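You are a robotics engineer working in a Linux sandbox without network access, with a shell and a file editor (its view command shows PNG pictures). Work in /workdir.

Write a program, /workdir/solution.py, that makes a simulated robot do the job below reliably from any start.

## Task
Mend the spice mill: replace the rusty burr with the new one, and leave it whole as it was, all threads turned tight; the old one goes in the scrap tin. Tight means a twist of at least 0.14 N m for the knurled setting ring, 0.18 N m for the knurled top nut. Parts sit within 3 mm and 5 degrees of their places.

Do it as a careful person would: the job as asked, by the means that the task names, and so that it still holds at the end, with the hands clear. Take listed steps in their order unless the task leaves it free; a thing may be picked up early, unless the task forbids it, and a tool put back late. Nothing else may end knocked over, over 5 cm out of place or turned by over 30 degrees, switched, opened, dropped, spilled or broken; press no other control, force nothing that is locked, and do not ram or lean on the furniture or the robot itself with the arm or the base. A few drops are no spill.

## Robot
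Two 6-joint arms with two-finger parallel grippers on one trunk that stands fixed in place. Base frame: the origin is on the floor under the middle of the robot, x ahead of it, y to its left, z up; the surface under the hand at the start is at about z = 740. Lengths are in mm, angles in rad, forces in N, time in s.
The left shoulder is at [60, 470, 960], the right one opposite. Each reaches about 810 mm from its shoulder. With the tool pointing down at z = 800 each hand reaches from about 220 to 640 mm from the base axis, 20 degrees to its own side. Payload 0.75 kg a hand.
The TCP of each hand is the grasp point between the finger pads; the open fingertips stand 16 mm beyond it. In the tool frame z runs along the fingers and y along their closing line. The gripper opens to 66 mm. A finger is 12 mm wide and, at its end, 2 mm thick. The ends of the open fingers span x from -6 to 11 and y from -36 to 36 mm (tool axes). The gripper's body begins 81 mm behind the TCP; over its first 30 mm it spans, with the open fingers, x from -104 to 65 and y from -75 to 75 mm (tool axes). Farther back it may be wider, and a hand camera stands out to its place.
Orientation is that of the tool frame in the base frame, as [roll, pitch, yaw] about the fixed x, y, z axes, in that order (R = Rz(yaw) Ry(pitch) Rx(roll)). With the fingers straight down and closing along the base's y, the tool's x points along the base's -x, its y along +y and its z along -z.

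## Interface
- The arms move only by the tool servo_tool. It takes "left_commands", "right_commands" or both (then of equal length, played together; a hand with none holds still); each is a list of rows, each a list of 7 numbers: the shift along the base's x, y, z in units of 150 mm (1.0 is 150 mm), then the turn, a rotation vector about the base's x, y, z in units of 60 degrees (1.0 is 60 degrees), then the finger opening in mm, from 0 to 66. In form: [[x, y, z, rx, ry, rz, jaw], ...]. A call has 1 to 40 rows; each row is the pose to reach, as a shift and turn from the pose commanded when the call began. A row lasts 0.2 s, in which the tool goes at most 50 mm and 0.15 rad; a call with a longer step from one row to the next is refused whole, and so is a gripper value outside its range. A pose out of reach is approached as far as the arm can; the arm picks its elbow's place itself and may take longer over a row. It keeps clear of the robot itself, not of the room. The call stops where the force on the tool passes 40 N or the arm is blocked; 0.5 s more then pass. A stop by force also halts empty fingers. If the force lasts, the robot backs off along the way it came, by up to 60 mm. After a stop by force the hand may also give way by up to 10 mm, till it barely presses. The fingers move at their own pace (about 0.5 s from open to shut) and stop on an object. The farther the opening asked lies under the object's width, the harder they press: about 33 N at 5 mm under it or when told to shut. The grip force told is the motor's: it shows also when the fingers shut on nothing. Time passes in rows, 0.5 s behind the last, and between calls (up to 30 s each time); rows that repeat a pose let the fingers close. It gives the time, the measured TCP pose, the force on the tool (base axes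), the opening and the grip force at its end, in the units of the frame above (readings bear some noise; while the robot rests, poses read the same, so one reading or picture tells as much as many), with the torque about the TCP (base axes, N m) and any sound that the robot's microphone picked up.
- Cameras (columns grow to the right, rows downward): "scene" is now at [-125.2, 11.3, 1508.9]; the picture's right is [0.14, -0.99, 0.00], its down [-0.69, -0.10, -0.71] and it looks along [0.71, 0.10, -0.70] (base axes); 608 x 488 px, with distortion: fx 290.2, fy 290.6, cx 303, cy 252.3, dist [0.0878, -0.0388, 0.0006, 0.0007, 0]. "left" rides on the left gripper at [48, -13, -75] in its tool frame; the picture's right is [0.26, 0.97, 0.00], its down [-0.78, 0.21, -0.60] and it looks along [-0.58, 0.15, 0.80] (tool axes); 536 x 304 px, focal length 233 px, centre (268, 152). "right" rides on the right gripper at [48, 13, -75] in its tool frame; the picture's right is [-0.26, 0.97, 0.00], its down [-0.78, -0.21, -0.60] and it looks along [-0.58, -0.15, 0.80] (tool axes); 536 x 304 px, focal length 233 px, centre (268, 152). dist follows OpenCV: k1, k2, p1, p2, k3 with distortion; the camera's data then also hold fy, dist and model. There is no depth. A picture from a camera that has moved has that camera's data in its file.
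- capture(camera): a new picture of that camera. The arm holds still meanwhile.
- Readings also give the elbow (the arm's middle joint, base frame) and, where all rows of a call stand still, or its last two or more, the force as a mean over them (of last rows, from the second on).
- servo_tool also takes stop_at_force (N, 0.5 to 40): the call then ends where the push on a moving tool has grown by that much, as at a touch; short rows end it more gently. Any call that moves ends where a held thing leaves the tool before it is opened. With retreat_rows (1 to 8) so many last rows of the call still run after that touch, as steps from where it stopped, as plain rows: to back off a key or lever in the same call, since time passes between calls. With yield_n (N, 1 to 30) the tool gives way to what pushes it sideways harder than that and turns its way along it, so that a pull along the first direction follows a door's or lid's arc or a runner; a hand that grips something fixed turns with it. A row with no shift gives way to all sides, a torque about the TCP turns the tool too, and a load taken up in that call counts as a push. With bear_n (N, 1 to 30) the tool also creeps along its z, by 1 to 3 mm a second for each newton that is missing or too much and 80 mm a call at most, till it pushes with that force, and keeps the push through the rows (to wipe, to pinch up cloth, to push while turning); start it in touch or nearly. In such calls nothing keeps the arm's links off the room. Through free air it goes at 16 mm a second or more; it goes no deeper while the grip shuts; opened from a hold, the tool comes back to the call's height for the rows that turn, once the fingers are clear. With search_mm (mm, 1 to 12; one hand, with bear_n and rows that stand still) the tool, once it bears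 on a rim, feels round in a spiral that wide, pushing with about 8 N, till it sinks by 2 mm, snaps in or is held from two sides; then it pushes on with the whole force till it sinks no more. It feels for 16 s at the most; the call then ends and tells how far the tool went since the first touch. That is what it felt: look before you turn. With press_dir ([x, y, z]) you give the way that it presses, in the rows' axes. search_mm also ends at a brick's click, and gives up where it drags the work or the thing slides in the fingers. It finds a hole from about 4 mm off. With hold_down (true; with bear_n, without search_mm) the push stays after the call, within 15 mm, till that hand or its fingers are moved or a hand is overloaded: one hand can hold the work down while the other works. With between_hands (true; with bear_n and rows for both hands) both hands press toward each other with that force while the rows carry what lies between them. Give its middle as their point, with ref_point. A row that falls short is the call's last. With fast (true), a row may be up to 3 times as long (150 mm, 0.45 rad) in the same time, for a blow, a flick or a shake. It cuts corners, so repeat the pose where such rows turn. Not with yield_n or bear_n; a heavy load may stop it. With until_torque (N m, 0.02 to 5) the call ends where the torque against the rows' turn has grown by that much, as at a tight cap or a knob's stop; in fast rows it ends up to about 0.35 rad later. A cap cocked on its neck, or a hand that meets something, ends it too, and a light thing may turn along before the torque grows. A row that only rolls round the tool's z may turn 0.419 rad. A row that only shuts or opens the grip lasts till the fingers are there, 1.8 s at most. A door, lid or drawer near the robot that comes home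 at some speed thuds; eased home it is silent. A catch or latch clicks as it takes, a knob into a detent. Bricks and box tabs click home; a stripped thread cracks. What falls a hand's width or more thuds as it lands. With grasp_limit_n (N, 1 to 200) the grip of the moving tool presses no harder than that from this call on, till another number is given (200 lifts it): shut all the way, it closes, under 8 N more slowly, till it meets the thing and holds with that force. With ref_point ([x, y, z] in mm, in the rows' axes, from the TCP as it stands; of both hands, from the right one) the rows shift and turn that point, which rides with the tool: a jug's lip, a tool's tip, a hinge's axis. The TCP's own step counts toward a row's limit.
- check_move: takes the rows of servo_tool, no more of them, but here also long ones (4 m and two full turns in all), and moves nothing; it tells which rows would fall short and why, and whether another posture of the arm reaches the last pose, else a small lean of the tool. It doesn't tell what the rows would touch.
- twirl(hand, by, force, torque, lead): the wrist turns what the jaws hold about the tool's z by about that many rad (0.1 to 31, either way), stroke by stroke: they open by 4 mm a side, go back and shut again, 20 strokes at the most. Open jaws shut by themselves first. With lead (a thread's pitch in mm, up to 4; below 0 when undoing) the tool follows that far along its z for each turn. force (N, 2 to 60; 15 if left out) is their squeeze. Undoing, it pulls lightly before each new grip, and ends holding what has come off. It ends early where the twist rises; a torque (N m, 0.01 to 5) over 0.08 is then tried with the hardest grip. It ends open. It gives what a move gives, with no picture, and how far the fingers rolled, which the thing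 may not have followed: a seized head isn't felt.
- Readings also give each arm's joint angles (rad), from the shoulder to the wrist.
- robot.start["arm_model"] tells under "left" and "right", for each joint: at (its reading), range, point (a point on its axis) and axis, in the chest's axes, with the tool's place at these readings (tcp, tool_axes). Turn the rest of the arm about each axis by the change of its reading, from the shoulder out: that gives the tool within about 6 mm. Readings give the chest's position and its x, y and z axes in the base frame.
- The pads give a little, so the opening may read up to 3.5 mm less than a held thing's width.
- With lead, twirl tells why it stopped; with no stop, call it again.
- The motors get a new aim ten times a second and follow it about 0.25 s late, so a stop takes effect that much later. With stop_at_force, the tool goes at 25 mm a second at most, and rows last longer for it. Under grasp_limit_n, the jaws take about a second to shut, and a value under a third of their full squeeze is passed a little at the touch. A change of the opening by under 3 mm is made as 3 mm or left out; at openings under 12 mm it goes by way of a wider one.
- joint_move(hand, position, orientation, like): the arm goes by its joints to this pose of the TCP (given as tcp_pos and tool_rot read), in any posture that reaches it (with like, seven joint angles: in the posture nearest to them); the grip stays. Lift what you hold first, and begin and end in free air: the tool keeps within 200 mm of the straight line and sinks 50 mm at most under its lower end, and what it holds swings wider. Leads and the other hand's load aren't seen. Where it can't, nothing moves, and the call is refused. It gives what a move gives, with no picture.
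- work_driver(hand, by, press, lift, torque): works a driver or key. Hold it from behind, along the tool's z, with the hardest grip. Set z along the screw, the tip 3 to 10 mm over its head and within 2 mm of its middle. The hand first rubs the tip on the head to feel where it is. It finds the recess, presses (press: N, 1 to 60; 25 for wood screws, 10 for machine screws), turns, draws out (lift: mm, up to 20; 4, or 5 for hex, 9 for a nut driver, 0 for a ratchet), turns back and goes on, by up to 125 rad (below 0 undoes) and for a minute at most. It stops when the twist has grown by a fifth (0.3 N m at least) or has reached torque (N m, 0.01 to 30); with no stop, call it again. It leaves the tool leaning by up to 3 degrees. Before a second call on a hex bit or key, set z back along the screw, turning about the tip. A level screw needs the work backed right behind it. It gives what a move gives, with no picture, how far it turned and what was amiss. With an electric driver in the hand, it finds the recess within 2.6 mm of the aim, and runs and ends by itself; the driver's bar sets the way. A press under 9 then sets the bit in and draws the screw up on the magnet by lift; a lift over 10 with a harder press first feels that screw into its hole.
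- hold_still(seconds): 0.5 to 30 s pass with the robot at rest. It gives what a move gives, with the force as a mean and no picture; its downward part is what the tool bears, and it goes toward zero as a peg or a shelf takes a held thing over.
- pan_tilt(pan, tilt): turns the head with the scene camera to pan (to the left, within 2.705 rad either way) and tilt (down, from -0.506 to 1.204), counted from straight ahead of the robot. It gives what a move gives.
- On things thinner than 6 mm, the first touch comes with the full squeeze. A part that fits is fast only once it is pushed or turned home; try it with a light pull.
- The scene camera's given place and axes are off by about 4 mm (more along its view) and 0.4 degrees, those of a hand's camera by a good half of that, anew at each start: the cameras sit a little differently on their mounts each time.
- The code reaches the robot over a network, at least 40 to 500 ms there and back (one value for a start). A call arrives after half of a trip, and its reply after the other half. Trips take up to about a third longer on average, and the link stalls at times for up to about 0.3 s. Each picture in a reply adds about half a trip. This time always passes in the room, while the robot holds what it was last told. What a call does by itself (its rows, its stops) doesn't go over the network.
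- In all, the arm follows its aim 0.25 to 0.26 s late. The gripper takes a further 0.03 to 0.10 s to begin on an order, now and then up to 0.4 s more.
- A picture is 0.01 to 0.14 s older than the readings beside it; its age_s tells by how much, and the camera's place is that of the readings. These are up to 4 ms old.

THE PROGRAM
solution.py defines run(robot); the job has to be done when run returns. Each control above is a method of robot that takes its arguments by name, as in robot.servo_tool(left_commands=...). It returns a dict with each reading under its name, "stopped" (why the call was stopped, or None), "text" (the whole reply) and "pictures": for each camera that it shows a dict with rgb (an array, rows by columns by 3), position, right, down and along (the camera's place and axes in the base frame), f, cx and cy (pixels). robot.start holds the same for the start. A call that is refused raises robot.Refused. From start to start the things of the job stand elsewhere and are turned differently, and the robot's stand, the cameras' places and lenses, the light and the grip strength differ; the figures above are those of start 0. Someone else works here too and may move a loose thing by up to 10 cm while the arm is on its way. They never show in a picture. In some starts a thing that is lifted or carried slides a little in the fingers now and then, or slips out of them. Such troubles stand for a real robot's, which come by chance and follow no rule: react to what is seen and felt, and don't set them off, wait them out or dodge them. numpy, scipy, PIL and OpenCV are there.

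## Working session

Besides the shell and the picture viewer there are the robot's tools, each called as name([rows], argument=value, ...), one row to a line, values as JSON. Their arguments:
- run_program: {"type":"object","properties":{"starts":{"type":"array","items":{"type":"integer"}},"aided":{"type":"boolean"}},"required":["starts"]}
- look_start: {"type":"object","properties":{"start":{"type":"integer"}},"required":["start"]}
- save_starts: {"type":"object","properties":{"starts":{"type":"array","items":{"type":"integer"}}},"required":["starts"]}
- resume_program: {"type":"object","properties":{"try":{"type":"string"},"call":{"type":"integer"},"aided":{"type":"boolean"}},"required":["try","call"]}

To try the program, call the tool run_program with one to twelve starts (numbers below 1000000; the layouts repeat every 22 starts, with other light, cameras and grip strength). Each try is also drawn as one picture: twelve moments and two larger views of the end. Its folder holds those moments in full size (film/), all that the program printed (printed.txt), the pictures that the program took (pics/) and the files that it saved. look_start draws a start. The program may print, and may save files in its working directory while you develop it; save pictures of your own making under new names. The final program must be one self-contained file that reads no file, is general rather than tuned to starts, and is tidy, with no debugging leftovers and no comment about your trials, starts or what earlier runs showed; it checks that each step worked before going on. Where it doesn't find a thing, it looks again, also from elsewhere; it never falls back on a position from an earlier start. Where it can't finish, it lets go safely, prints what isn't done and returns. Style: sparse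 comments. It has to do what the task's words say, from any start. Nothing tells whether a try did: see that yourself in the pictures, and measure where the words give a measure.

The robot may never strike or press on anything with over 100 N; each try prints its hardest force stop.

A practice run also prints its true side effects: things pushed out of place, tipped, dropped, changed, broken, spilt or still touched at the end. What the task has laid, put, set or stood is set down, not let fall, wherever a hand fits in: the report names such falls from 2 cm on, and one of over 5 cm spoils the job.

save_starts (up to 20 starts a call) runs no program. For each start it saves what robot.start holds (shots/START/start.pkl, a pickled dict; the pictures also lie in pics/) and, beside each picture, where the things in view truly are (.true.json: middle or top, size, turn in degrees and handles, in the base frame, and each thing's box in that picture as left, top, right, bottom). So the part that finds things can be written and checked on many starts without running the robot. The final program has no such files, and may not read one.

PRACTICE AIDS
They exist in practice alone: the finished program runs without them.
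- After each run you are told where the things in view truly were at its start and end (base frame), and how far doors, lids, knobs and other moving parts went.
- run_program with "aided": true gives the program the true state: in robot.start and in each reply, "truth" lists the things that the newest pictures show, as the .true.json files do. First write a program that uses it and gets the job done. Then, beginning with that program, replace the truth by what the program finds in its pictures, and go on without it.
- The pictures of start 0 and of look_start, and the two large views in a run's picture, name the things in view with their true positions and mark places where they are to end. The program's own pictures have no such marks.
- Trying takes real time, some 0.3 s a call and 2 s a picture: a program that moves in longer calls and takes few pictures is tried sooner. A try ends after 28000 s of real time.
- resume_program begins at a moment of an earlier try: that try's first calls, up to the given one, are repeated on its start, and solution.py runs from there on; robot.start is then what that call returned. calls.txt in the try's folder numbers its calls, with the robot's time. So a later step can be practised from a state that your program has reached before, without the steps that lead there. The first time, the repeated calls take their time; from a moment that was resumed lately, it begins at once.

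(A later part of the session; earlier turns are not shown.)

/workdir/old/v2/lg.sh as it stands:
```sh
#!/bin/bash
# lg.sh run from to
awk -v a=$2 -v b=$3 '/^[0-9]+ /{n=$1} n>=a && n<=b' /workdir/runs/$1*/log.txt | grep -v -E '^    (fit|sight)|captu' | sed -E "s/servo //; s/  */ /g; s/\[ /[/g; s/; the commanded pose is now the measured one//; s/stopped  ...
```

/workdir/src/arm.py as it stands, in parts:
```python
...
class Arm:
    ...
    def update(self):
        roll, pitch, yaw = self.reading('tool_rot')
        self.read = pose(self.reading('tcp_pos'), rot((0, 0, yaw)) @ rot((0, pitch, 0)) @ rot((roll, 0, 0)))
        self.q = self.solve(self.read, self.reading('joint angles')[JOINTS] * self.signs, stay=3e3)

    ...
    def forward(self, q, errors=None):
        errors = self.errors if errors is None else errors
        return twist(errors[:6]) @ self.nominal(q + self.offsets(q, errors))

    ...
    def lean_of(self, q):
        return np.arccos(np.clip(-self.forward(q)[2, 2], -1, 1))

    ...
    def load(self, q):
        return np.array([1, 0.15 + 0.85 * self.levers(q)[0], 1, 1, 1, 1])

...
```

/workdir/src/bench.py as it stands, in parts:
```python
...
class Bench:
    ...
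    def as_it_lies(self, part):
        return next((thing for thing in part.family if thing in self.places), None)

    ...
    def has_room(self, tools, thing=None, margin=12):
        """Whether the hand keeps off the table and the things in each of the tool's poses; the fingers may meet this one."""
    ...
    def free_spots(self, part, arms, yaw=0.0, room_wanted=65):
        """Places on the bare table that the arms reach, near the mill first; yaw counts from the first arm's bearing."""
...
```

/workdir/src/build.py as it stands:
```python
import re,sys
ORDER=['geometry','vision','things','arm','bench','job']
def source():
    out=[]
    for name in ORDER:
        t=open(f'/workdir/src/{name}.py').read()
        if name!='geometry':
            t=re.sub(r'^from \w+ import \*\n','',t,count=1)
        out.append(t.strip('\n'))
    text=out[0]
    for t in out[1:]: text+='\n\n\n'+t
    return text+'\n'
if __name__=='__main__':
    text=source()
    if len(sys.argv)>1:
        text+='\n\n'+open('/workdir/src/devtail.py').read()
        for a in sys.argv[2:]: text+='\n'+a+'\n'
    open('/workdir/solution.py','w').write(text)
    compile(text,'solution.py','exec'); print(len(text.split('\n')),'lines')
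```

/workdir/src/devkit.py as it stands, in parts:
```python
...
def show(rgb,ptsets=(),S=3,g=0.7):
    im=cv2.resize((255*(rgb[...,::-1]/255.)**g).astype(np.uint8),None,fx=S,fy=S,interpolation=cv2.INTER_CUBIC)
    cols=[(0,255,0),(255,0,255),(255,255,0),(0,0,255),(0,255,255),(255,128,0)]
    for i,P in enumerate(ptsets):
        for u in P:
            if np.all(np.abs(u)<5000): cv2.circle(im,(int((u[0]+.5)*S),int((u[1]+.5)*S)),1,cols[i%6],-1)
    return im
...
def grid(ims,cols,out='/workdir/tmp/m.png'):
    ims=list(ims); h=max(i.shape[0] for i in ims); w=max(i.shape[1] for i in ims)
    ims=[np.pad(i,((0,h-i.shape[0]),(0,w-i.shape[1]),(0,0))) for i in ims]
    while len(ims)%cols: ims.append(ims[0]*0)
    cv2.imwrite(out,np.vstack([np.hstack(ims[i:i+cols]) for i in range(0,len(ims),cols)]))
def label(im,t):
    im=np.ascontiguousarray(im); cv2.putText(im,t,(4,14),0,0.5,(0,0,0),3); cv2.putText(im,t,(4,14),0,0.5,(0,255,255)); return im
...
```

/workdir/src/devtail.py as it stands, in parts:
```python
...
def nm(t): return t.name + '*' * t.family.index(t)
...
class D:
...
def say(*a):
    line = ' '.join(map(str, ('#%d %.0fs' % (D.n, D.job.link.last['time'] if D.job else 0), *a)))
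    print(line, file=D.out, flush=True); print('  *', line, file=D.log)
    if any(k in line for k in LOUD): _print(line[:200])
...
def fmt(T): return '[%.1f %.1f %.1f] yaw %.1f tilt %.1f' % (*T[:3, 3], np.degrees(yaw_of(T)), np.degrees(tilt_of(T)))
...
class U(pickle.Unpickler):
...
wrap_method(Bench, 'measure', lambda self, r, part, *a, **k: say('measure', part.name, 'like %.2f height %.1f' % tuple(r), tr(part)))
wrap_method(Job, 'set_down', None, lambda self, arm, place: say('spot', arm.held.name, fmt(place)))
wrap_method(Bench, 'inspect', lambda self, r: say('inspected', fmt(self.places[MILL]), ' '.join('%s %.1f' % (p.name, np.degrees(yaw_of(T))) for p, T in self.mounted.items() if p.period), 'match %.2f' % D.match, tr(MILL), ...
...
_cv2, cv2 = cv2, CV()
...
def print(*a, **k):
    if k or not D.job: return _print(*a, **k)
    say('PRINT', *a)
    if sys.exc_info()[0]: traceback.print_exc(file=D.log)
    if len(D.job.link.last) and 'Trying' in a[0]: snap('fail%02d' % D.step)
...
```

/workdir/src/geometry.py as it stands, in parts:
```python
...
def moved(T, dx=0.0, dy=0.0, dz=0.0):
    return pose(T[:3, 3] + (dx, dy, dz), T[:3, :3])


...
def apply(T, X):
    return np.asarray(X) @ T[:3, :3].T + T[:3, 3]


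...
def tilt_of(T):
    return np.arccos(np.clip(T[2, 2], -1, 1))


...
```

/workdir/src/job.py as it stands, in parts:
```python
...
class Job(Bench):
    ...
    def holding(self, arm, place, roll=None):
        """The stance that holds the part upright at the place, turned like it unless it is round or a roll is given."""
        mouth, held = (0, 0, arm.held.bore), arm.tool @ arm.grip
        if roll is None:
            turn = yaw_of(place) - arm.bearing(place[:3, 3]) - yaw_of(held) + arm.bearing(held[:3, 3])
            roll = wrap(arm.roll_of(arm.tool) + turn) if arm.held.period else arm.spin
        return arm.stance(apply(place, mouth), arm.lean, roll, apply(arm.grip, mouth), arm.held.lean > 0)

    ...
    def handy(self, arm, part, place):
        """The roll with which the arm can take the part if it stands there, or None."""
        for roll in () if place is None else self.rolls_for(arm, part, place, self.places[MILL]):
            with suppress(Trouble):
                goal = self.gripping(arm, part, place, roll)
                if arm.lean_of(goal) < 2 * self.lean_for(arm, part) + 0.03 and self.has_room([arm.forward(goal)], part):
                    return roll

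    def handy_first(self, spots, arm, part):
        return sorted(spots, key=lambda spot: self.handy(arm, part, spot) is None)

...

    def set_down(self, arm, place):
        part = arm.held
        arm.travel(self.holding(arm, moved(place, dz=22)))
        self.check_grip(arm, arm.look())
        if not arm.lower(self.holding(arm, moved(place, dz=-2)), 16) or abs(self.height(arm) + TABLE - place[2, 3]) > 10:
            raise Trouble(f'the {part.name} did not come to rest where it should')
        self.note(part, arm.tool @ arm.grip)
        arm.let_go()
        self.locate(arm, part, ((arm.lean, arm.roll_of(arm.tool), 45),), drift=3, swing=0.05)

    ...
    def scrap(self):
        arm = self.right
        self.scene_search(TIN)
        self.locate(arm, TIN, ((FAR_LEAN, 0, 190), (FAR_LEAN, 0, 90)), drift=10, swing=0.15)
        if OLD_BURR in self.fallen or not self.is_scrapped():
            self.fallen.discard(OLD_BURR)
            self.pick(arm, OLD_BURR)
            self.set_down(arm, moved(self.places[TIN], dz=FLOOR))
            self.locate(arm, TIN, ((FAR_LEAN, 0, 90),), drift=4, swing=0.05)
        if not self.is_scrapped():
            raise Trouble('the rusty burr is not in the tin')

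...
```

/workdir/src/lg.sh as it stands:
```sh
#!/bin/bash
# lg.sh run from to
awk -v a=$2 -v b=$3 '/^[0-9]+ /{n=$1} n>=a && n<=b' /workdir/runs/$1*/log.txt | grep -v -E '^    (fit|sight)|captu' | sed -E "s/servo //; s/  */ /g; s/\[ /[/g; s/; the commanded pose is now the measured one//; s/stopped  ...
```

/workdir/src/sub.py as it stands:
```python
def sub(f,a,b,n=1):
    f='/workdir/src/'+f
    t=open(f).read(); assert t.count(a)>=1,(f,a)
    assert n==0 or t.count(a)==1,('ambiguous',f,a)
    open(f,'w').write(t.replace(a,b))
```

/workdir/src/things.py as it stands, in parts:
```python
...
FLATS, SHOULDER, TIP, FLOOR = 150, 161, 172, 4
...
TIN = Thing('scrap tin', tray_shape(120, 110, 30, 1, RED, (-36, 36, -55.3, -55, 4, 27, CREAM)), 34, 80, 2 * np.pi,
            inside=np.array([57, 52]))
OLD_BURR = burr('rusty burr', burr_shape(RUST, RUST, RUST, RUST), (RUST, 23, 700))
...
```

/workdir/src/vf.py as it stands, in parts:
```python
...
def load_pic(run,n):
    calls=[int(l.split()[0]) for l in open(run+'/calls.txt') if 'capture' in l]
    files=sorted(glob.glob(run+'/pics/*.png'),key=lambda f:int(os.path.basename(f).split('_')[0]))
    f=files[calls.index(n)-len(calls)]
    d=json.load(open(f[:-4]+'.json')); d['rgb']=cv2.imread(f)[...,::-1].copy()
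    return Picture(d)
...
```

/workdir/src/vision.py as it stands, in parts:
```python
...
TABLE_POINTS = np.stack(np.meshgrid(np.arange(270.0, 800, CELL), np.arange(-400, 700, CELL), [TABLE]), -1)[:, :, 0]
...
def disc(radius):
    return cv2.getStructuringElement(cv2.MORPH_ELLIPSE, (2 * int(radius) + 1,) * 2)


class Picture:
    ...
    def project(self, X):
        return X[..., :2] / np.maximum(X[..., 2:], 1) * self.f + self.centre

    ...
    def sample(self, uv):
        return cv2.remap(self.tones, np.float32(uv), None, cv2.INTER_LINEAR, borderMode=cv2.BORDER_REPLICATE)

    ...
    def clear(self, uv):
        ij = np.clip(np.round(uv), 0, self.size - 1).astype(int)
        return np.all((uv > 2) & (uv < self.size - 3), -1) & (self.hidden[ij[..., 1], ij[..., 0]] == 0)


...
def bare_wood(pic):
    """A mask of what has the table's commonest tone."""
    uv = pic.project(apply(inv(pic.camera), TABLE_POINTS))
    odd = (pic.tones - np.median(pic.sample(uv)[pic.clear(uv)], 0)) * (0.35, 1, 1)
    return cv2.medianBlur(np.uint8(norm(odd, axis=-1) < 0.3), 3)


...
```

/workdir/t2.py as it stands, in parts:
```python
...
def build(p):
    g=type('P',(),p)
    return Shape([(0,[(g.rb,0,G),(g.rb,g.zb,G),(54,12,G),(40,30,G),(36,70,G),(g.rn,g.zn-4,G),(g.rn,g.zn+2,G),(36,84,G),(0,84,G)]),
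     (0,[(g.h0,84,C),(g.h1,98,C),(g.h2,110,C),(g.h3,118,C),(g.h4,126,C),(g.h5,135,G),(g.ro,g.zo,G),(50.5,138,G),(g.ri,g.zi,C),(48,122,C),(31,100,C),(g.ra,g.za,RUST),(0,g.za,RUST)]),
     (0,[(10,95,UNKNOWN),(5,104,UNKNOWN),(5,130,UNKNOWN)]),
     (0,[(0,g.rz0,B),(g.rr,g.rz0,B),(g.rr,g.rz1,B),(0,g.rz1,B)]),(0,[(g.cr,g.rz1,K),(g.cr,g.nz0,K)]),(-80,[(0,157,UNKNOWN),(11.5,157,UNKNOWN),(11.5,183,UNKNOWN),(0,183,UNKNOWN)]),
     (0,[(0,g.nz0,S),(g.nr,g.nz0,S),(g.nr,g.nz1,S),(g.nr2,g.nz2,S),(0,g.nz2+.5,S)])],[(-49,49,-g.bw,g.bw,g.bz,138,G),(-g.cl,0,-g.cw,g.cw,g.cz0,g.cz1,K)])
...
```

```bash
cd /workdir/src; cat > _p.py <<'EOF'
from sub import sub
sub('job.py', """            with suppress(Trouble):
                tool = arm.forward(self.holding(arm, spot, roll))
                if tilt_of(tool @ arm.grip) > 0.2 + tilt_of(T) or not self.has_room([tool], margin=margin):
                    continue
            arm.spin = roll
            return self.set_down(arm, spot)
""", """            if self.can_set_down(arm, spot, roll, margin):
                return self.set_down(arm, spot, roll)
""")
sub('job.py', """    def set_down(self, arm, place):
        part = arm.held
""", """    def can_set_down(self, arm, place, roll, margin):
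        with suppress(Trouble):
            goal = self.holding(arm, place, roll)
            return abs(arm.lean_of(goal) - arm.lean) < 0.21 and self.has_room([arm.forward(goal)], margin=margin)

    def set_down(self, arm, place, roll):
        part, arm.spin = arm.held, roll
""")
sub('job.py', "self.set_down(arm, moved(self.places[TIN], dz=FLOOR))", "self.set_down(arm, moved(self.places[TIN], dz=FLOOR), 0)")
sub('devtail.py', "lambda self, arm, place: say('spot'", "lambda self, arm, place, roll: say('spot'")
EOF
python _p.py; cd ..; python src/build.py dev "$(cat src/lab2.py)" "LOUD=('PRINT','LAB','ERROR')"
```

```text
1953 lines
```

run_program(starts=[51,36], aided=true)

```text
start 51: the program ran to its end; ended at 2486 s after 1152 calls; force stops 3, the hardest at 61 N; side effects: sm crank was dropped, not set down; sm nut was dropped, not set down; picture: runs/046_start51/film.png
truly, at the start (base frame, mm): spice mill body middle [392.0, 25.0, 826.0], turned -93.0 degrees; new burr middle [421.0, -158.0, 761.0], turned -101.0 degrees; mill hopper middle [393.0, 25.0, 850.0], turned -93.0 degrees; mill crank middle [395.0, 65.0, 907.0], turned -93.0 degrees; knurled setting ring middle [393.0, 25.0, 884.0], turned -93.0 degrees; knurled top nut middle [393.0, 25.0, 910.0], turned -93.0 degrees; rusty burr middle [393.0, 25.0, 827.0], turned -93.0 degrees; scrap tin top [598.0, -180.0, 744.0], turned -112.0 degrees; spare part tray middle [421.0, -158.0, 746.0], turned -101.0 degrees
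truly, at the end (base frame, mm): spice mill body middle [392.0, 25.0, 826.0], turned -93.0 degrees; new burr middle [294.0, -84.0, 757.0], turned -48.0 degrees; mill hopper middle [500.0, 153.0, 768.0], turned -15.0 degrees; mill crank middle [379.0, 225.0, 756.0], turned -26.0 degrees; knurled setting ring middle [557.0, 252.0, 746.0], turned 72.0 degrees; knurled top nut middle [626.0, 191.0, 749.0], turned 61.0 degrees; rusty burr middle [602.0, -179.0, 761.0], turned 88.0 degrees; scrap tin top [598.0, -180.0, 744.0], turned -112.0 degrees; spice mill leaflet middle [755.0, 140.0, 873.0], turned -85.0 degrees; spare part tray middle [421.0, -157.0, 746.0], turned -101.0 degrees; small yellow t-shirt middle [562.0, 491.0, 774.0], its own corners (two of the hem, then the upper outer ends) [[562.0, 422.0, 742.0], [562.0, 479.0, 741.0], [656.0, 520.0, 741.0], [480.0, 432.0, 745.0]], the middle of its top edge [567.0, 582.0, 741.0], 21% lying open; scrap tin middle [598.0, -180.0, 755.0], turned -112.0 degrees
truly, parts that move: napkin drawer slides from 0 (shut) to 296 (open) mm: 0 at the start, 0 to 0 on the way, 0 at the end
#333 695s LAB OK rusty burr tries 1 11
#339 706s LAB dropped rusty burr [440.0, 166.0, 757.0] 0
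#361 749s LAB OK rusty burr tries 1 0
#417 874s PRINT Trying to fetch the new burr: the new burr left the fingers.
#457 952s LAB OK top nut tries 1 0
#463 961s LAB dropped top nut [565.0, 155.0, 749.0] 0
#494 1019s LAB OK top nut tries 1 6
#523 1068s LAB OK crank tries 1 0
#529 1078s LAB dropped crank [307.0, 261.0, 754.0] 69
#592 1236s LAB OK crank tries 1 2
#620 1285s LAB OK new burr tries 1 11
#626 1296s LAB dropped new burr [524.0, 51.0, 755.0] 111
#653 1358s PRINT lab new burr Trouble('the new burr left the fingers')
#816 1722s LAB OK new burr tries 2 1
#841 1767s LAB OK top nut tries 1 1
#847 1779s LAB dropped top nut [626.0, 191.0, 749.0] 0
#865 1822s PRINT lab top nut Trouble('the left arm was stopped (stopped in row 14 (left hand): the force on the tool passed its limit at 52 N (the readings are from after the stop); the commanded pose
#877 1848s PRINT lab top nut Trouble('the left arm was stopped (stopped in row 4 (left hand): the force on the tool passed its limit at 61 N (the readings are from after the stop); the commanded pose 
#886 1867s PRINT lab top nut Trouble('the left arm was stopped (stopped in row 19 (left hand): the force on the tool passed its limit at 46 N (the readings are from after the stop); the commanded pose
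#886 1867s LAB FAILED top nut TRUE#884 [626.0, 191.0] foot 740.0 yaw 61.0 tilt 0
#901 1893s LAB OK crank tries 1 0
#907 1905s LAB dropped crank [438.0, 189.0, 756.0] 0
#934 1970s LAB OK crank tries 1 0
#957 2009s LAB OK new burr tries 1 9
#963 2019s LAB dropped new burr [550.0, 31.0, 755.0] 111
#1019 2150s PRINT lab new burr Trouble('the new burr left the fingers')
#1042 2195s LAB OK new burr tries 2 1
#1069 2245s LAB OK hopper tries 1 1
#1075 2260s LAB dropped hopper [560.0, 128.0, 768.0] 0
#1143 2471s LAB OK hopper tries 1 1

start 36: the program ran to its end; ended at 1146 s after 667 calls; force stops 0; side effects: none; picture: runs/046_start36/film.png
truly, at the start (base frame, mm): spice mill body middle [455.0, 67.0, 826.0], turned -147.0 degrees; new burr middle [397.0, -139.0, 761.0], turned -56.0 degrees; mill hopper middle [455.0, 67.0, 850.0], turned -147.0 degrees; mill crank middle [489.0, 88.0, 907.0], turned -147.0 degrees; knurled setting ring middle [455.0, 67.0, 884.0], turned -147.0 degrees; knurled top nut middle [455.0, 67.0, 910.0], turned -147.0 degrees; rusty burr middle [455.0, 67.0, 827.0], turned -147.0 degrees; scrap tin top [617.0, -221.0, 744.0], turned -89.0 degrees; spare part tray middle [397.0, -139.0, 746.0], turned -56.0 degrees
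truly, at the end (base frame, mm): spice mill body middle [454.0, 68.0, 826.0], turned -147.0 degrees; new burr middle [398.0, -139.0, 761.0], turned -56.0 degrees; mill hopper middle [532.0, 223.0, 768.0], turned -130.0 degrees; mill crank middle [371.0, 373.0, 756.0], turned -121.0 degrees; knurled setting ring middle [300.0, 159.0, 746.0], turned -75.0 degrees; knurled top nut middle [383.0, 263.0, 749.0], turned -166.0 degrees; rusty burr middle [337.0, 97.0, 755.0], turned -60.0 degrees; scrap tin top [617.0, -221.0, 744.0], turned -89.0 degrees; small yellow t-shirt middle [562.0, 441.0, 774.0], its own corners (two of the hem, then the upper outer ends) [[562.0, 372.0, 742.0], [562.0, 429.0, 741.0], [656.0, 470.0, 741.0], [480.0, 382.0, 745.0]], the middle of its top edge [567.0, 532.0, 741.0], 21% lying open; spare part tray middle [398.0, -139.0, 746.0], turned -56.0 degrees
#336 576s LAB OK rusty burr tries 1 1
#342 586s LAB dropped rusty burr [325.0, -10.0, 755.0] 111
#403 697s PRINT lab rusty burr Trouble('the hand cannot get at the rusty burr')
#419 723s PRINT lab rusty burr Trouble('the hand cannot get at the rusty burr')
#435 749s PRINT lab rusty burr Trouble('the hand cannot get at the rusty burr')
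#435 749s LAB FAILED rusty burr TRUE#435 [316.0, 84.0] foot 721.0 yaw -63.0 tilt 111
#459 789s PRINT Trying to put the rusty burr in the scrap tin: the hand cannot get at the rusty burr.
#484 831s PRINT Trying to put the rusty burr in the scrap tin: the hand cannot get at the rusty burr.
#536 922s PRINT Trying to put the rusty burr in the scrap tin: the hand cannot get at the rusty burr.
#561 964s PRINT Trying to put the rusty burr in the scrap tin: the hand cannot get at the rusty burr.
#586 1006s PRINT Trying to put the rusty burr in the scrap tin: the hand cannot get at the rusty burr.
#611 1049s PRINT Trying to put the rusty burr in the scrap tin: the hand cannot get at the rusty burr.
#636 1091s PRINT Trying to put the rusty burr in the scrap tin: the hand cannot get at the rusty burr.
#661 1132s PRINT Trying to put the rusty burr in the scrap tin: the hand cannot get at the rusty burr.
#667 1146s PRINT Not done: put the rusty burr in the scrap tin; fetch the new burr; fit the new burr; fit the hopper; set the hopper straight; fit the setting ring; fit the crank; fit the top nut; set
```

```bash
cd /workdir/src; ./lg.sh 046_start51 847 886 210; echo; ./lg.sh 046_start36 342 404 210 | grep '\*'; ./lg.sh 046_start36 484 537 210 | grep '\*'; ls ../runs/046_start36/*.pkl
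```

```text
 * #847 1779s LAB dropped top nut [626.0, 191.0, 749.0] 0
848 1780.8 l 2 p [457. 296.2 876.4] j6 1.27 F [0. -1.1 -2. ] Tz -0.01 o 18.9
849 1782.7 l 4 p [457.2 296. 959.1] j6 1.29 F [-0.1 0.9 -1.4] Tz -0.05 o 18.9
850 1783.9 r 1 p [335.3 -400.5 1057.7] j6 -0.01 F [0.6 0.1 0.8] Tz 0.03 o 65.9
851 1788.2 l 17 p [340.6 538.3 1053.3] j6 0.02 F [-1.8 -1.3 -1.2] Tz 0.02 o 18.9
852 1789.7 pan_t l 0 {'pan': 0.05, 'tilt': 0.85} p [340.7 538.4 1053.5] j6 0.02 F [-2.2 -0.7 -1.9] Tz 0.06 o 18.9
854 1795.0 l 15 p [322.4 664. 841.2] j6 -1.19 F [0.4 -1.2 0.3] Tz -0.05 o 65.9
856 1798.0 l 7 p [350.7 649.3 848.7] j6 1.10 F [27.3 -5.3 6.7] Tz -2.57 o 65.9
857 1799.8 l 4 p [350.7 622.2 843.3] j6 1.20 F [0. 0.2 0.4] Tz -0.01 o 65.9
 * #858 1800s recognise 0.50 top nut* hint [355. 655.] [358.9 667.8 740.0] yaw -174.9 TRUE#858 [626.0, 191.0] foot 740.0 yaw 61.0 tilt 0
 * #858 1800s FOUND search top nut* [358.9 667.8 740.0] yaw -174.9 TRUE#858 [626.0, 191.0] foot 740.0 yaw 61.0 tilt 0
859 1803.6 l 5 p [350.9 621.6 961. ] j6 1.21 F [0. 0.6 -1. ] Tz -0.01 o 65.9
860 1807.2 l 13 p [339.9 539.5 1054.7] j6 0.01 F [-0.7 -0.4 -1.4] Tz 0.04 o 65.9
861 1809.1 pan_t l 0 {'pan': 0.05, 'tilt': 0.85} p [340. 539.3 1055.2] j6 0.01 F [-0.7 0.1 -1.3] Tz 0.05 o 65.9
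 * #862 1809s FOUND shift left top nut* take [357. 668. 764.] [0.62 0.06 -0.78] side 0.00 put [472. 237. 757.] [-0.4 -0.4 -0.83] tilt 17
863 1816.5 l 23 p [322.7 664.5 958.5] j6 -1.31 F [0.2 0.6 1.1] Tz 0.02 o 48.1
864 1820.6 l 19 p [325.3 669.1 880.6] j6 -1.95 F [-2.8 -2.2 4.3] Tz 0.36 o 48.1  STOP14: the force on the tool passed its limit at 52 N (the readings are from after the stop)
 * #864 1821s > STOP14: the force on the tool passed its limit at 52 N (the readings are from after the stop)
865 1821.9 anchor p [326.1 668.5 882.7] j6 -1.96 F [0.1 -1. 1. ] Tz 0.03 o 48.1 
 * #865 1822s PRINT lab top nut Trouble('the left arm was stopped (STOP14: the force on the tool passed its limit at 52 N (the readings are from after the stop))')
 job.recover(); job.pick(arm, part); arm.look()
866 1823.5 l 2 p [326.2 668.5 882.9] j6 -1.96 F [0.1 0.1 -0.8] Tz -0.02 o 65.9 
867 1826.4 l 9 p [325.5 669.4 960.1] j6 -1.43 F [-0.5 0.2 -1.9] Tz 0.01 o 65.9 
868 1827.5 r 1 p [333.9 -400.1 1058.6] j6 -0.01 F [0.6 1.1 0.7] Tz 0.03 o 65.9 
869 1833.1 l 23 p [339.4 540. 1052. ] j6 0.01 F [-1. -0.6 -1. ] Tz -0.05 o 65.9 
870 1835.0 pan_t l 0 {'pan': 0.05, 'tilt': 0.85} p [339.6 540. 1052.3] j6 0.01 F [-0.7 0.1 0. ] Tz -0.04 o 65.9 
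 * #871 1835s FOUND shift left top nut* take [355. 667. 763.] [0.22 0.02 -0.98] side 0.00 put [489. 215. 762.] [0.78 0. -0.62] tilt 26
872 1838.5 l 7 p [340.5 539.4 1052.5] j6 2.49 F [-1.1 -0.3 -0.6] Tz -0.05 o 65.9 
873 1841.4 l 7 p [342.4 666. 960.4] j6 2.50 F [0. -0.5 0.6] Tz -0.01 o 48.1 
874 1843.9 l 7 p [349.9 659.7 820.5] j6 2.36 F [2.2 -6.6 4.1] Tz 0.2 o 48.1 
876 1846.7 l 8 p [350.4 654.8 818. ] j6 2.37 F [-5.6 -3.5 9.5] Tz 0.26 o 48.1  STOP4: the force on the tool passed its limit at 61 N (the readings are from after the stop)
 * #876 1847s > STOP4: the force on the tool passed its limit at 61 N (the readings are from after the stop)
877 1847.8 anchor p [349.9 654.3 818.1] j6 2.37 F [-0.6 -0.4 -0.7] Tz 0.01 o 48.1 
 * #877 1848s PRINT lab top nut Trouble('the left arm was stopped (STOP4: the force on the tool passed its limit at 61 N (the readings are from after the stop))')
 job.recover(); job.pick(arm, part); arm.look()
878 1849.5 l 2 p [349.6 652.8 818.7] j6 2.37 F [-1.1 -2.8 -0.2] Tz 0.05 o 65.9 
879 1851.7 l 6 p [348.8 652.5 960.2] j6 2.52 F [-0.2 0.9 -1.7] Tz -0.03 o 65.9 
880 1852.9 r 1 p [333.1 -399.7 1058.7] j6 -0.01 F [1.4 -0.2 0.6] Tz 0.02 o 65.9 
881 1855.3 l 7 p [349.9 652.8 963.9] j6 0.01 F [0.2 -0.6 -1.2] Tz 0.02 o 65.9 
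882 1857.3 l 5 p [338. 540.9 1052.7] j6 -0.01 F [-0.4 0.6 -0.3] Tz 0.04 o 65.9 
883 1859.2 pan_t l 0 {'pan': 0.05, 'tilt': 0.85} p [337.8 541.2 1054.4] j6 -0.01 F [-0.2 0.2 -1.1] Tz -0.02 o 65.9 
 * #884 1859s FOUND shift left top nut* take [360. 684. 764.] [0.53 -0.14 -0.84] side -0.26 put [471. 236. 759.] [-0.4 -0.4 -0.83] tilt 26
885 1865.7 l 20 p [334. 671. 976.1] j6 -1.00 F [-2.1 -3.6 4. ] Tz 0.37 o 64.8  STOP19: the force on the tool passed its limit at 46 N (the readings are from after the stop)
 * #885 1866s > STOP19: the force on the tool passed its limit at 46 N (the readings are from after the stop)
886 1866.8 anchor p [333.8 670.4 976.7] j6 -1.00 F [0.4 -0.2 -0.5] Tz 0.04 o 65.9 
 * #886 1867s PRINT lab top nut Trouble('the left arm was stopped (STOP19: the force on the tool passed its limit at 46 N (the readings are from after the stop))')
 job.recover(); job.pick(arm, part); arm.look()
 * #886 1867s LAB FAILED top nut TRUE#884 [626.0, 191.0] foot 740.0 yaw 61.0 tilt 0

 * #342 586s LAB dropped rusty burr [325.0, -10.0, 755.0] 111
 * #355 608s recognise 0.55 rusty burr* hint [338. -13.] [339.3 -9.5 740.0] yaw -107.2 TRUE#355 [325.0, -10.0] foot 721.0 yaw -4.0 tilt 111
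 * #355 608s FOUND search rusty burr* [339.3 -9.5 740.0] yaw -107.2 TRUE#355 [325.0, -10.0] foot 721.0 yaw -4.0 tilt 111
 * #359 618s FOUND shift left rusty burr* take [337. -18. 763.] [-0. -0.01 -1. ] side 0.00 put [306. 75. 763.] [0. 0. -1.] tilt 112
 * #363 628s NOT sighted rusty burr like 0.22
 * #389 672s recognise 0.56 rusty burr* hint [327. 81.] [325.0 82.7 740.0] yaw 69.8 TRUE#389 [316.0, 84.0] foot 721.0 yaw -63.0 tilt 111
 * #389 672s FOUND search rusty burr* [325.0 82.7 740.0] yaw 69.8 TRUE#389 [316.0, 84.0] foot 721.0 yaw -63.0 tilt 111
 * #403 697s recognise 0.57 rusty burr* hint [328. 83.] [324.4 82.7 740.0] yaw 69.8 TRUE#403 [316.0, 84.0] foot 721.0 yaw -63.0 tilt 111
 * #403 697s FOUND search rusty burr* [324.4 82.7 740.0] yaw 69.8 TRUE#403 [316.0, 84.0] foot 721.0 yaw -63.0 tilt 111
 * #403 697s PRINT lab rusty burr Trouble('the hand cannot get at the rusty burr')
 * #484 831s recognise 0.57 rusty burr* hint [327. 83.] [322.0 80.9 740.0] yaw -150.7 TRUE#484 [316.0, 84.0] foot 721.0 yaw -63.0 tilt 111
 * #484 831s FOUND search rusty burr* [322.0 80.9 740.0] yaw -150.7 TRUE#484 [316.0, 84.0] foot 721.0 yaw -63.0 tilt 111
 * #484 831s PRINT Trying to put the rusty burr in the scrap tin: the hand cannot get at the rusty burr.
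 * #484 831s == step 8 put the rusty burr in the scrap tin wall 1058
 * #490 843s scene scrap tin [635.2 -220.4 740.0] yaw -88.9 TRUE#490 [617.0, -221.0] foot 0 yaw -89.0 tilt None
 * #495 853s located scrap tin [631.2 -224.9 740.0] yaw -90.2 TRUE#495 [617.0, -221.0] foot 740.0 yaw -89.0 tilt 0 
 * #499 859s FOUND shift left rusty burr* take [315. 77. 763.] [-0.01 -0. -1. ] side 0.00 put [331. -15. 763.] [0. 0. -1.] tilt 112
 * #503 867s NOT sighted rusty burr like 0.23
 * #522 898s recognise 0.54 rusty burr* hint [349. 96.] [347.2 94.1 740.0] yaw 61.0 TRUE#522 [337.0, 97.0] foot 721.0 yaw -60.0 tilt 111
 * #522 898s FOUND search rusty burr* [347.2 94.1 740.0] yaw 61.0 TRUE#522 [337.0, 97.0] foot 721.0 yaw -60.0 tilt 111
 * #536 922s recognise 0.55 rusty burr* hint [347. 97.] [345.4 95.3 740.0] yaw 69.8 TRUE#536 [337.0, 97.0] foot 721.0 yaw -60.0 tilt 111
 * #536 922s FOUND search rusty burr* [345.4 95.3 740.0] yaw 69.8 TRUE#536 [337.0, 97.0] foot 721.0 yaw -60.0 tilt 111
 * #536 922s PRINT Trying to put the rusty burr in the scrap tin: the hand cannot get at the rusty burr.
 * #536 922s == step 8 put the rusty burr in the scrap tin wall 1152
../runs/046_start36/fits.pkl
../runs/046_start36/moves.pkl
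../runs/046_start36/snap_0000_step00.pkl
../runs/046_start36/snap_0008_step01.pkl
../runs/046_start36/snap_0041_step02.pkl
../runs/046_start36/snap_0076_step03.pkl
../runs/046_start36/snap_0167_grip.pkl
../runs/046_start36/snap_0173_step04.pkl
../runs/046_start36/snap_0197_grip.pkl
../runs/046_start36/snap_0203_step05.pkl
../runs/046_start36/snap_0257_grip.pkl
../runs/046_start36/snap_0263_step06.pkl
../runs/046_start36/snap_0286_grip.pkl
../runs/046_start36/snap_0292_step07.pkl
../runs/046_start36/snap_0315_grip.pkl
../runs/046_start36/snap_0437_step08.pkl
../runs/046_start36/snap_0459_fail08.pkl
../runs/046_start36/snap_0484_fail08.pkl
../runs/046_start36/snap_0536_fail08.pkl
../runs/046_start36/snap_0561_fail08.pkl
../runs/046_start36/snap_0586_fail08.pkl
../runs/046_start36/snap_0611_fail08.pkl
../runs/046_start36/snap_0636_fail08.pkl
../runs/046_start36/snap_0661_fail08.pkl
```

View /workdir/runs/046_start36/film.png

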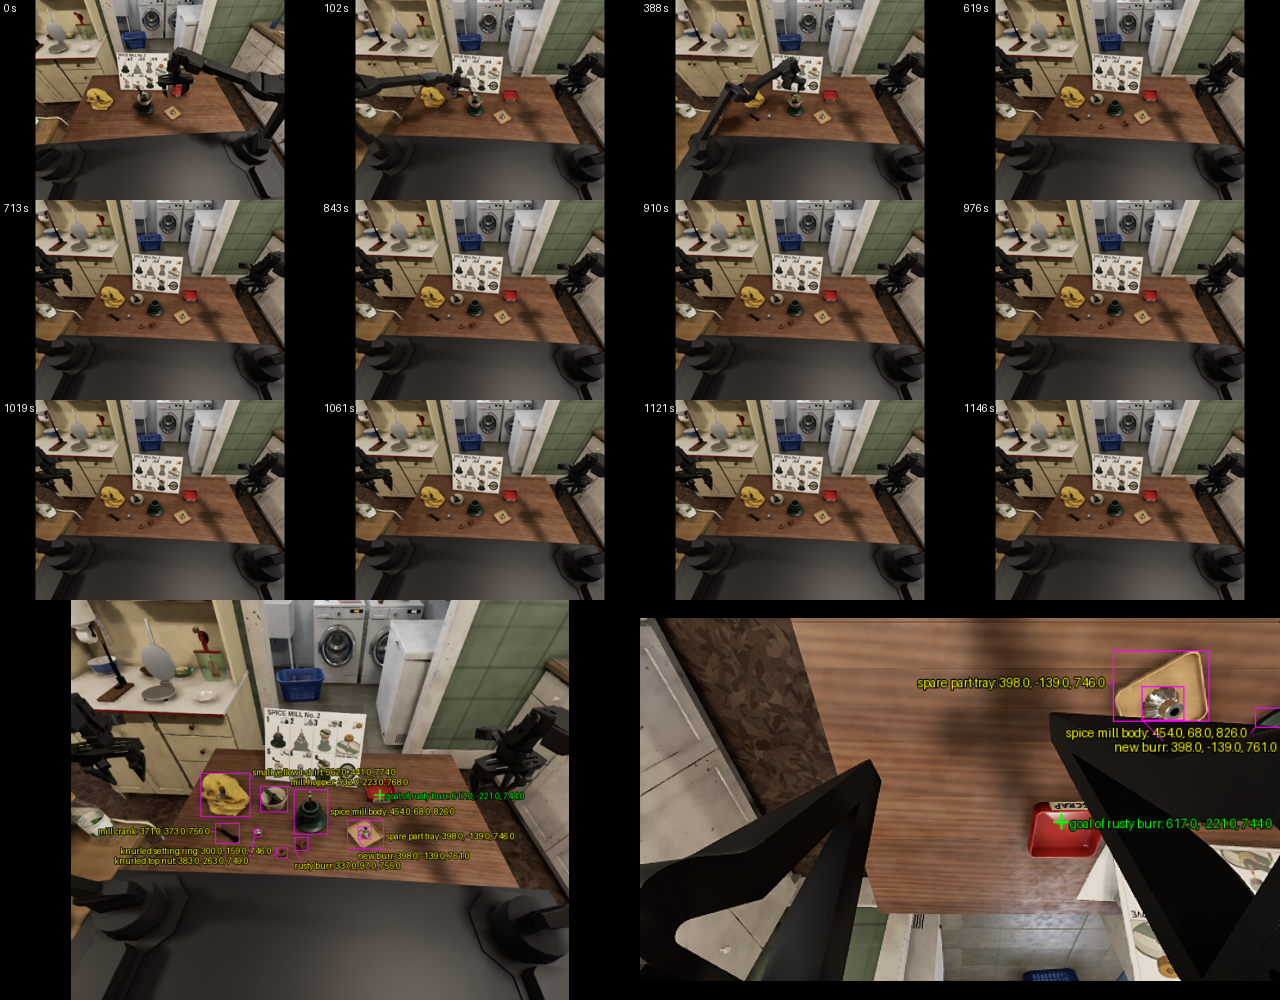

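```bash
cd /workdir/src; cat devkit.py _lab.py | head -70; cat > _q1.py <<'EOF'
from vf import *
run='/workdir/runs/046_start51'
p=load_pic(run,853)
a=show(p.rgb,S=2); b=np.ascontiguousarray(show(p.rgb*bare_wood(p)[...,None],S=2))
for X in [(355,655,750),(626,191,750),(457,296,750)]:
    uv=p.project(apply(inv(p.camera),np.array(X,float)))*2
    for im in (a,b): cv2.circle(im,tuple(int(v) for v in uv),16,(0,255,0),1)
grid([a[380:860],b[380:860]],1)
EOF
python _q1.py
```

```text
import sys,glob,json,pickle,time
sys.path.insert(0,'/workdir/src')
from things import *
np.set_printoptions(precision=2,suppress=True,linewidth=180)
def show(rgb,ptsets=(),S=3,g=0.7):
    im=cv2.resize((255*(rgb[...,::-1]/255.)**g).astype(np.uint8),None,fx=S,fy=S,interpolation=cv2.INTER_CUBIC)
    cols=[(0,255,0),(255,0,255),(255,255,0),(0,0,255),(0,255,255),(255,128,0)]
    for i,P in enumerate(ptsets):
        for u in P:
            if np.all(np.abs(u)<5000): cv2.circle(im,(int((u[0]+.5)*S),int((u[1]+.5)*S)),1,cols[i%6],-1)
    return im
def crop(pic,ptsets,centre,half=100,S=4,g=0.7,flip=True):
    im=show(pic.rgb,ptsets,S,g); im=np.pad(im,((half*S,half*S),(half*S,half*S),(0,0)))
    c=(np.clip(centre,0,pic.size-1).astype(int)+half)*S
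    im=im[c[1]-half*S:c[1]+half*S,c[0]-half*S:c[0]+half*S]
    return np.ascontiguousarray(im[::-1,::-1] if flip else im)
def grid(ims,cols,out='/workdir/tmp/m.png'):
    ims=list(ims); h=max(i.shape[0] for i in ims); w=max(i.shape[1] for i in ims)
    ims=[np.pad(i,((0,h-i.shape[0]),(0,w-i.shape[1]),(0,0))) for i in ims]
    while len(ims)%cols: ims.append(ims[0]*0)
    cv2.imwrite(out,np.vstack([np.hstack(ims[i:i+cols]) for i in range(0,len(ims),cols)]))
def label(im,t):
    im=np.ascontiguousarray(im); cv2.putText(im,t,(4,14),0,0.5,(0,0,0),3); cv2.putText(im,t,(4,14),0,0.5,(0,255,255)); return im
def truth0(s):
    T={}
    for c in ['scene','left','right']:
        for th in json.load(open(f'/workdir/shots/{s%22}/pics/000_{c}.true.json'))['things']: T[th['name']]=th
    return T
from devkit import *
import glob
def load(pattern='/workdir/runs/04[2-9]_start*/lab.pkl'):
    out=[]
    for f in sorted(glob.glob(pattern)):
        for d in pickle.load(open(f,'rb')):
            d['run']=f.split('/')[-2].replace('_start','_'); out.append(d)
    return out
def pics_of(d):
    pics=[]
    for dd in d['pics']:
        p=Picture.__new__(Picture); p.__dict__.update(dd); p.hidden=p.hidden.copy()
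        p.tones=tone(cv2.GaussianBlur(p.rgb.astype(np.float32),(0,0),0.7)); pics.append(p)
    return pics
if __name__=='__main__':
    data=[d for d in load() if d['part'] in sys.argv[1].split(',') and d['truth']['tilt']>=int(sys.argv[2])]
    ims=[]
    for d in data:
        for p in pics_of(d)[1:]:
            c=p.project(apply(inv(p.camera),d['truth']['centre']))
            ims.append(label(crop(p,[],c,int(sys.argv[3]),int(sys.argv[4]),flip=False),'%s #%d tilt %d'%(d['run'],d['n'],d['truth']['tilt'])))
    print(len(data)); grid(ims,int(sys.argv[5]))
```

View /workdir/tmp/m.png

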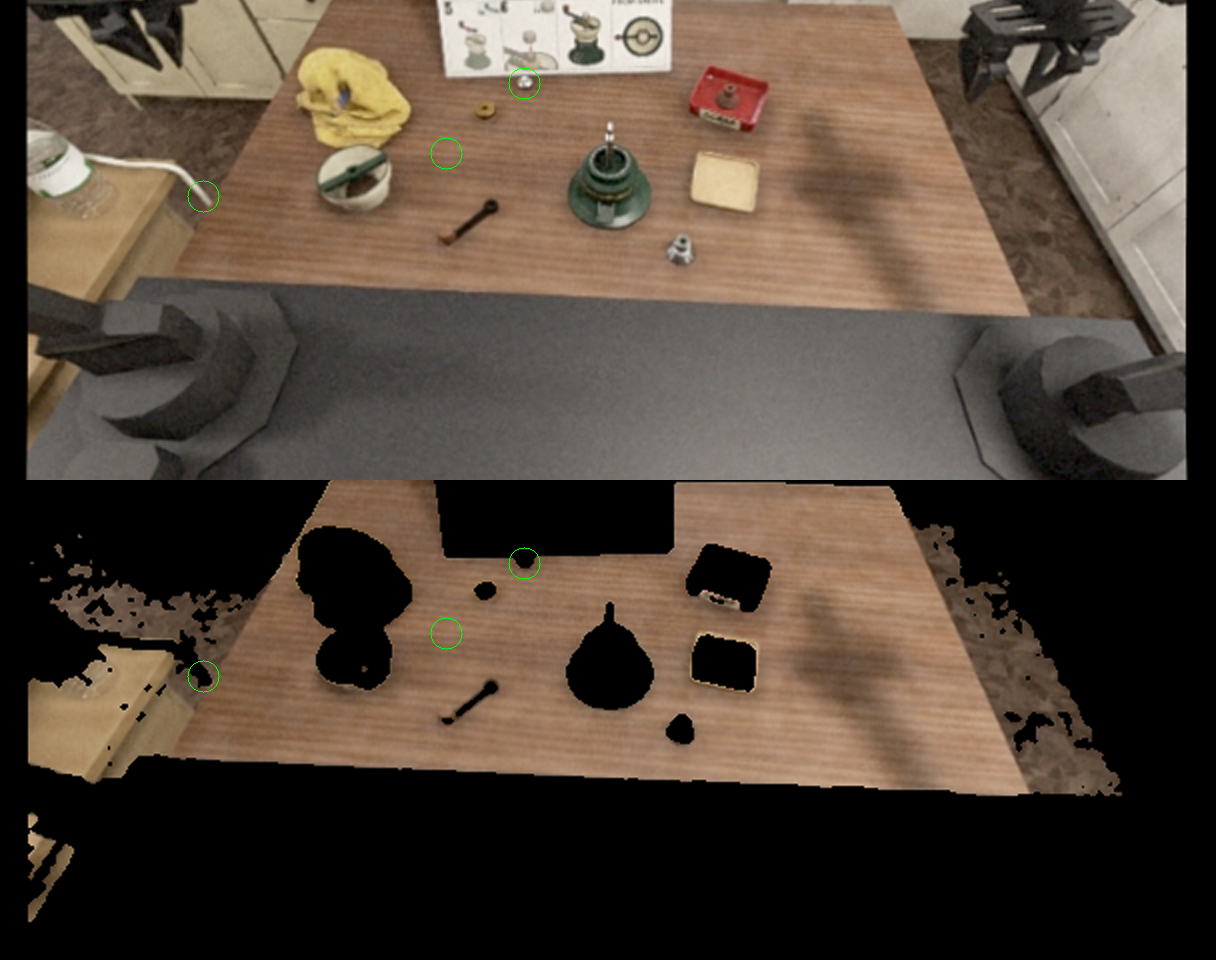

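```bash
cd /workdir/src; cat > _q2.py <<'EOF'
from vf import *
def table_top(pic):
    uv = pic.project(apply(inv(pic.camera), TABLE_POINTS))
    tones = pic.sample(uv)
    plain = np.uint8(norm(tones - np.median(tones, (0, 1)), axis=-1) < 0.25) & pic.clear(uv)
    _, labels, stats, _ = cv2.connectedComponentsWithStats(cv2.morphologyEx(plain, cv2.MORPH_OPEN, disc(3)))
    return cv2.convexHull(np.float32(TABLE_POINTS[labels == 1 + stats[1:, 4].argmax(), :2]))
ims=[]
for run in sorted(glob.glob('/workdir/runs/041_*'))+sorted(glob.glob('/workdir/runs/038_*')):
    n=[int(l.split()[0]) for l in open(run+'/calls.txt') if 'capture' in l and 'scene' in l][0]
    p=load_pic(run,n); h=table_top(p)[:,0]
    im=show(p.rgb,S=1); uv=p.project(apply(inv(p.camera),np.c_[h,np.full(len(h),740)]))
    cv2.polylines(im,[np.int32(uv)],True,(0,255,0),1); ims.append(label(im[170:360,50:560],run[-7:]+str(h.min(0))+str(h.max(0))))
grid(ims,3)
EOF
python _q2.py
cat > _q3.py <<'EOF'
import sys,types
sys.path.insert(0,'/workdir/src')
from vf import load_pic
import build
ns=types.ModuleType('sol'); sys.modules['sol']=ns
exec(compile(build.source()+'\n\n'+open('/workdir/src/devtail.py').read(),'sol','exec'),ns.__dict__)
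globals().update({k:v for k,v in ns.__dict__.items() if not k.startswith('__') and k!='print'})
def load_job(run,snap,scene):
    D.log=D.out=open('/dev/null','w')
    n,job=U(open(f'/workdir/runs/{run}/{snap}','rb')).load(); D.job=job
    pic=load_pic('/workdir/runs/'+run,scene); pic.__class__=Picture
    job.link.capture=lambda c:pic; job.link.call=lambda *a,**k:None
    return job
if __name__=='__main__':
    job=load_job('046_start36','snap_0536_fail08.pkl',526)
    thing=job.as_it_lies(OLD_BURR)
    for t,T in job.places.items(): print(nm(t),fmt(T))
    for arm in job.link.arms:
        takes=list(job.takes(arm,thing)); print(arm.side,len(takes),[(round(c,2),T[:3,2].round(2)) for c,T in takes])
        spots=job.free_spots(OLD_BURR,[arm,job.right],room_wanted=120)
        print([(s[:2,3].round(),job.handy(job.right,OLD_BURR,s)) for s in spots])
EOF
grep scene ../runs/046_start36/calls.txt | tail -22 | cut -c1-40 | tr '\n' ';'
```

```text
Traceback (most recent call last):
  File "/workdir/src/_q2.py", line 10, in <module>
    n=[int(l.split()[0]) for l in open(run+'/calls.txt') if 'capture' in l and 'scene' in l][0]
      ~~~~~~~~~~~~~~~~~~~~~~~~~~~~~~~~~~~~~~~~~~~~~~~~~~~~~~~~~~~~~~~~~~~~~~~~~~~~~~~~~~~~~~^^^
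IndexError: list index out of range
```

```bash
cd /workdir/src; head -8 ../runs/046_start36/calls.txt | cut -c1-120; ls ../runs/046_start36/pics | grep scene.png | tr '\n' ' '; grep -n "pan_t" ../runs/046_start36/log.txt | cut -d: -f2 | cut -d' ' -f1 | tr '\n' ' '
python - <<'EOF'
import re
t=open('/workdir/src/_q2.py').read()
t=t.replace("n=[int(l.split()[0]) for l in open(run+'/calls.txt') if 'capture' in l and 'scene' in l][0]","n=[int(l.split()[0]) for l in open(run+'/calls.txt') if 'capture' in l][0]")
open('/workdir/src/_q2.py','w').write(t)
EOF
python _q2.py
```

```text
1 0.8 s joint_move
2 1.7 s joint_move
3 4.5 s servo_tool
4 8.4 s servo_tool
5 9.6 s pan_tilt
6 9.8 s capture
7 17.3 s pan_tilt
8 17.4 s capture
000_scene.png 007_scene.png 010_scene.png 012_scene.png 076_scene.png 194_scene.png 226_scene.png 290_scene.png 320_scene.png 350_scene.png 376_scene.png 381_scene.png 388_scene.png 398_scene.png 423_scene.png 433_scene.png 435_scene.png 437_scene.png 449_scene.png 451_scene.png 453_scene.png 465_scene.png 467_scene.png 469_scene.png 480_scene.png 489_scene.png 491_scene.png 493_scene.png 505_scene.png 514_scene.png 516_scene.png 518_scene.png 530_scene.png 539_scene.png 556_scene.png 566_scene.png 568_scene.png 570_scene.png 582_scene.png 591_scene.png 593_scene.png 595_scene.png 607_scene.png 616_scene.png 618_scene.png 620_scene.png 632_scene.png 641_scene.png 643_scene.png 645_scene.png 657_scene.png 666_scene.png 668_scene.png 670_scene.png 682_scene.png 691_scene.png 693_scene.png 695_scene.png 5 7 9 348 358 382 392 394 396 408 410 412 424 426 428 439 448 450 452 464 473 475 477 489 498 515 525 527 529 541 550 552 554 566 575 577 579 591 600 602 604 616 625 627 629 641 650 652 654 
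```

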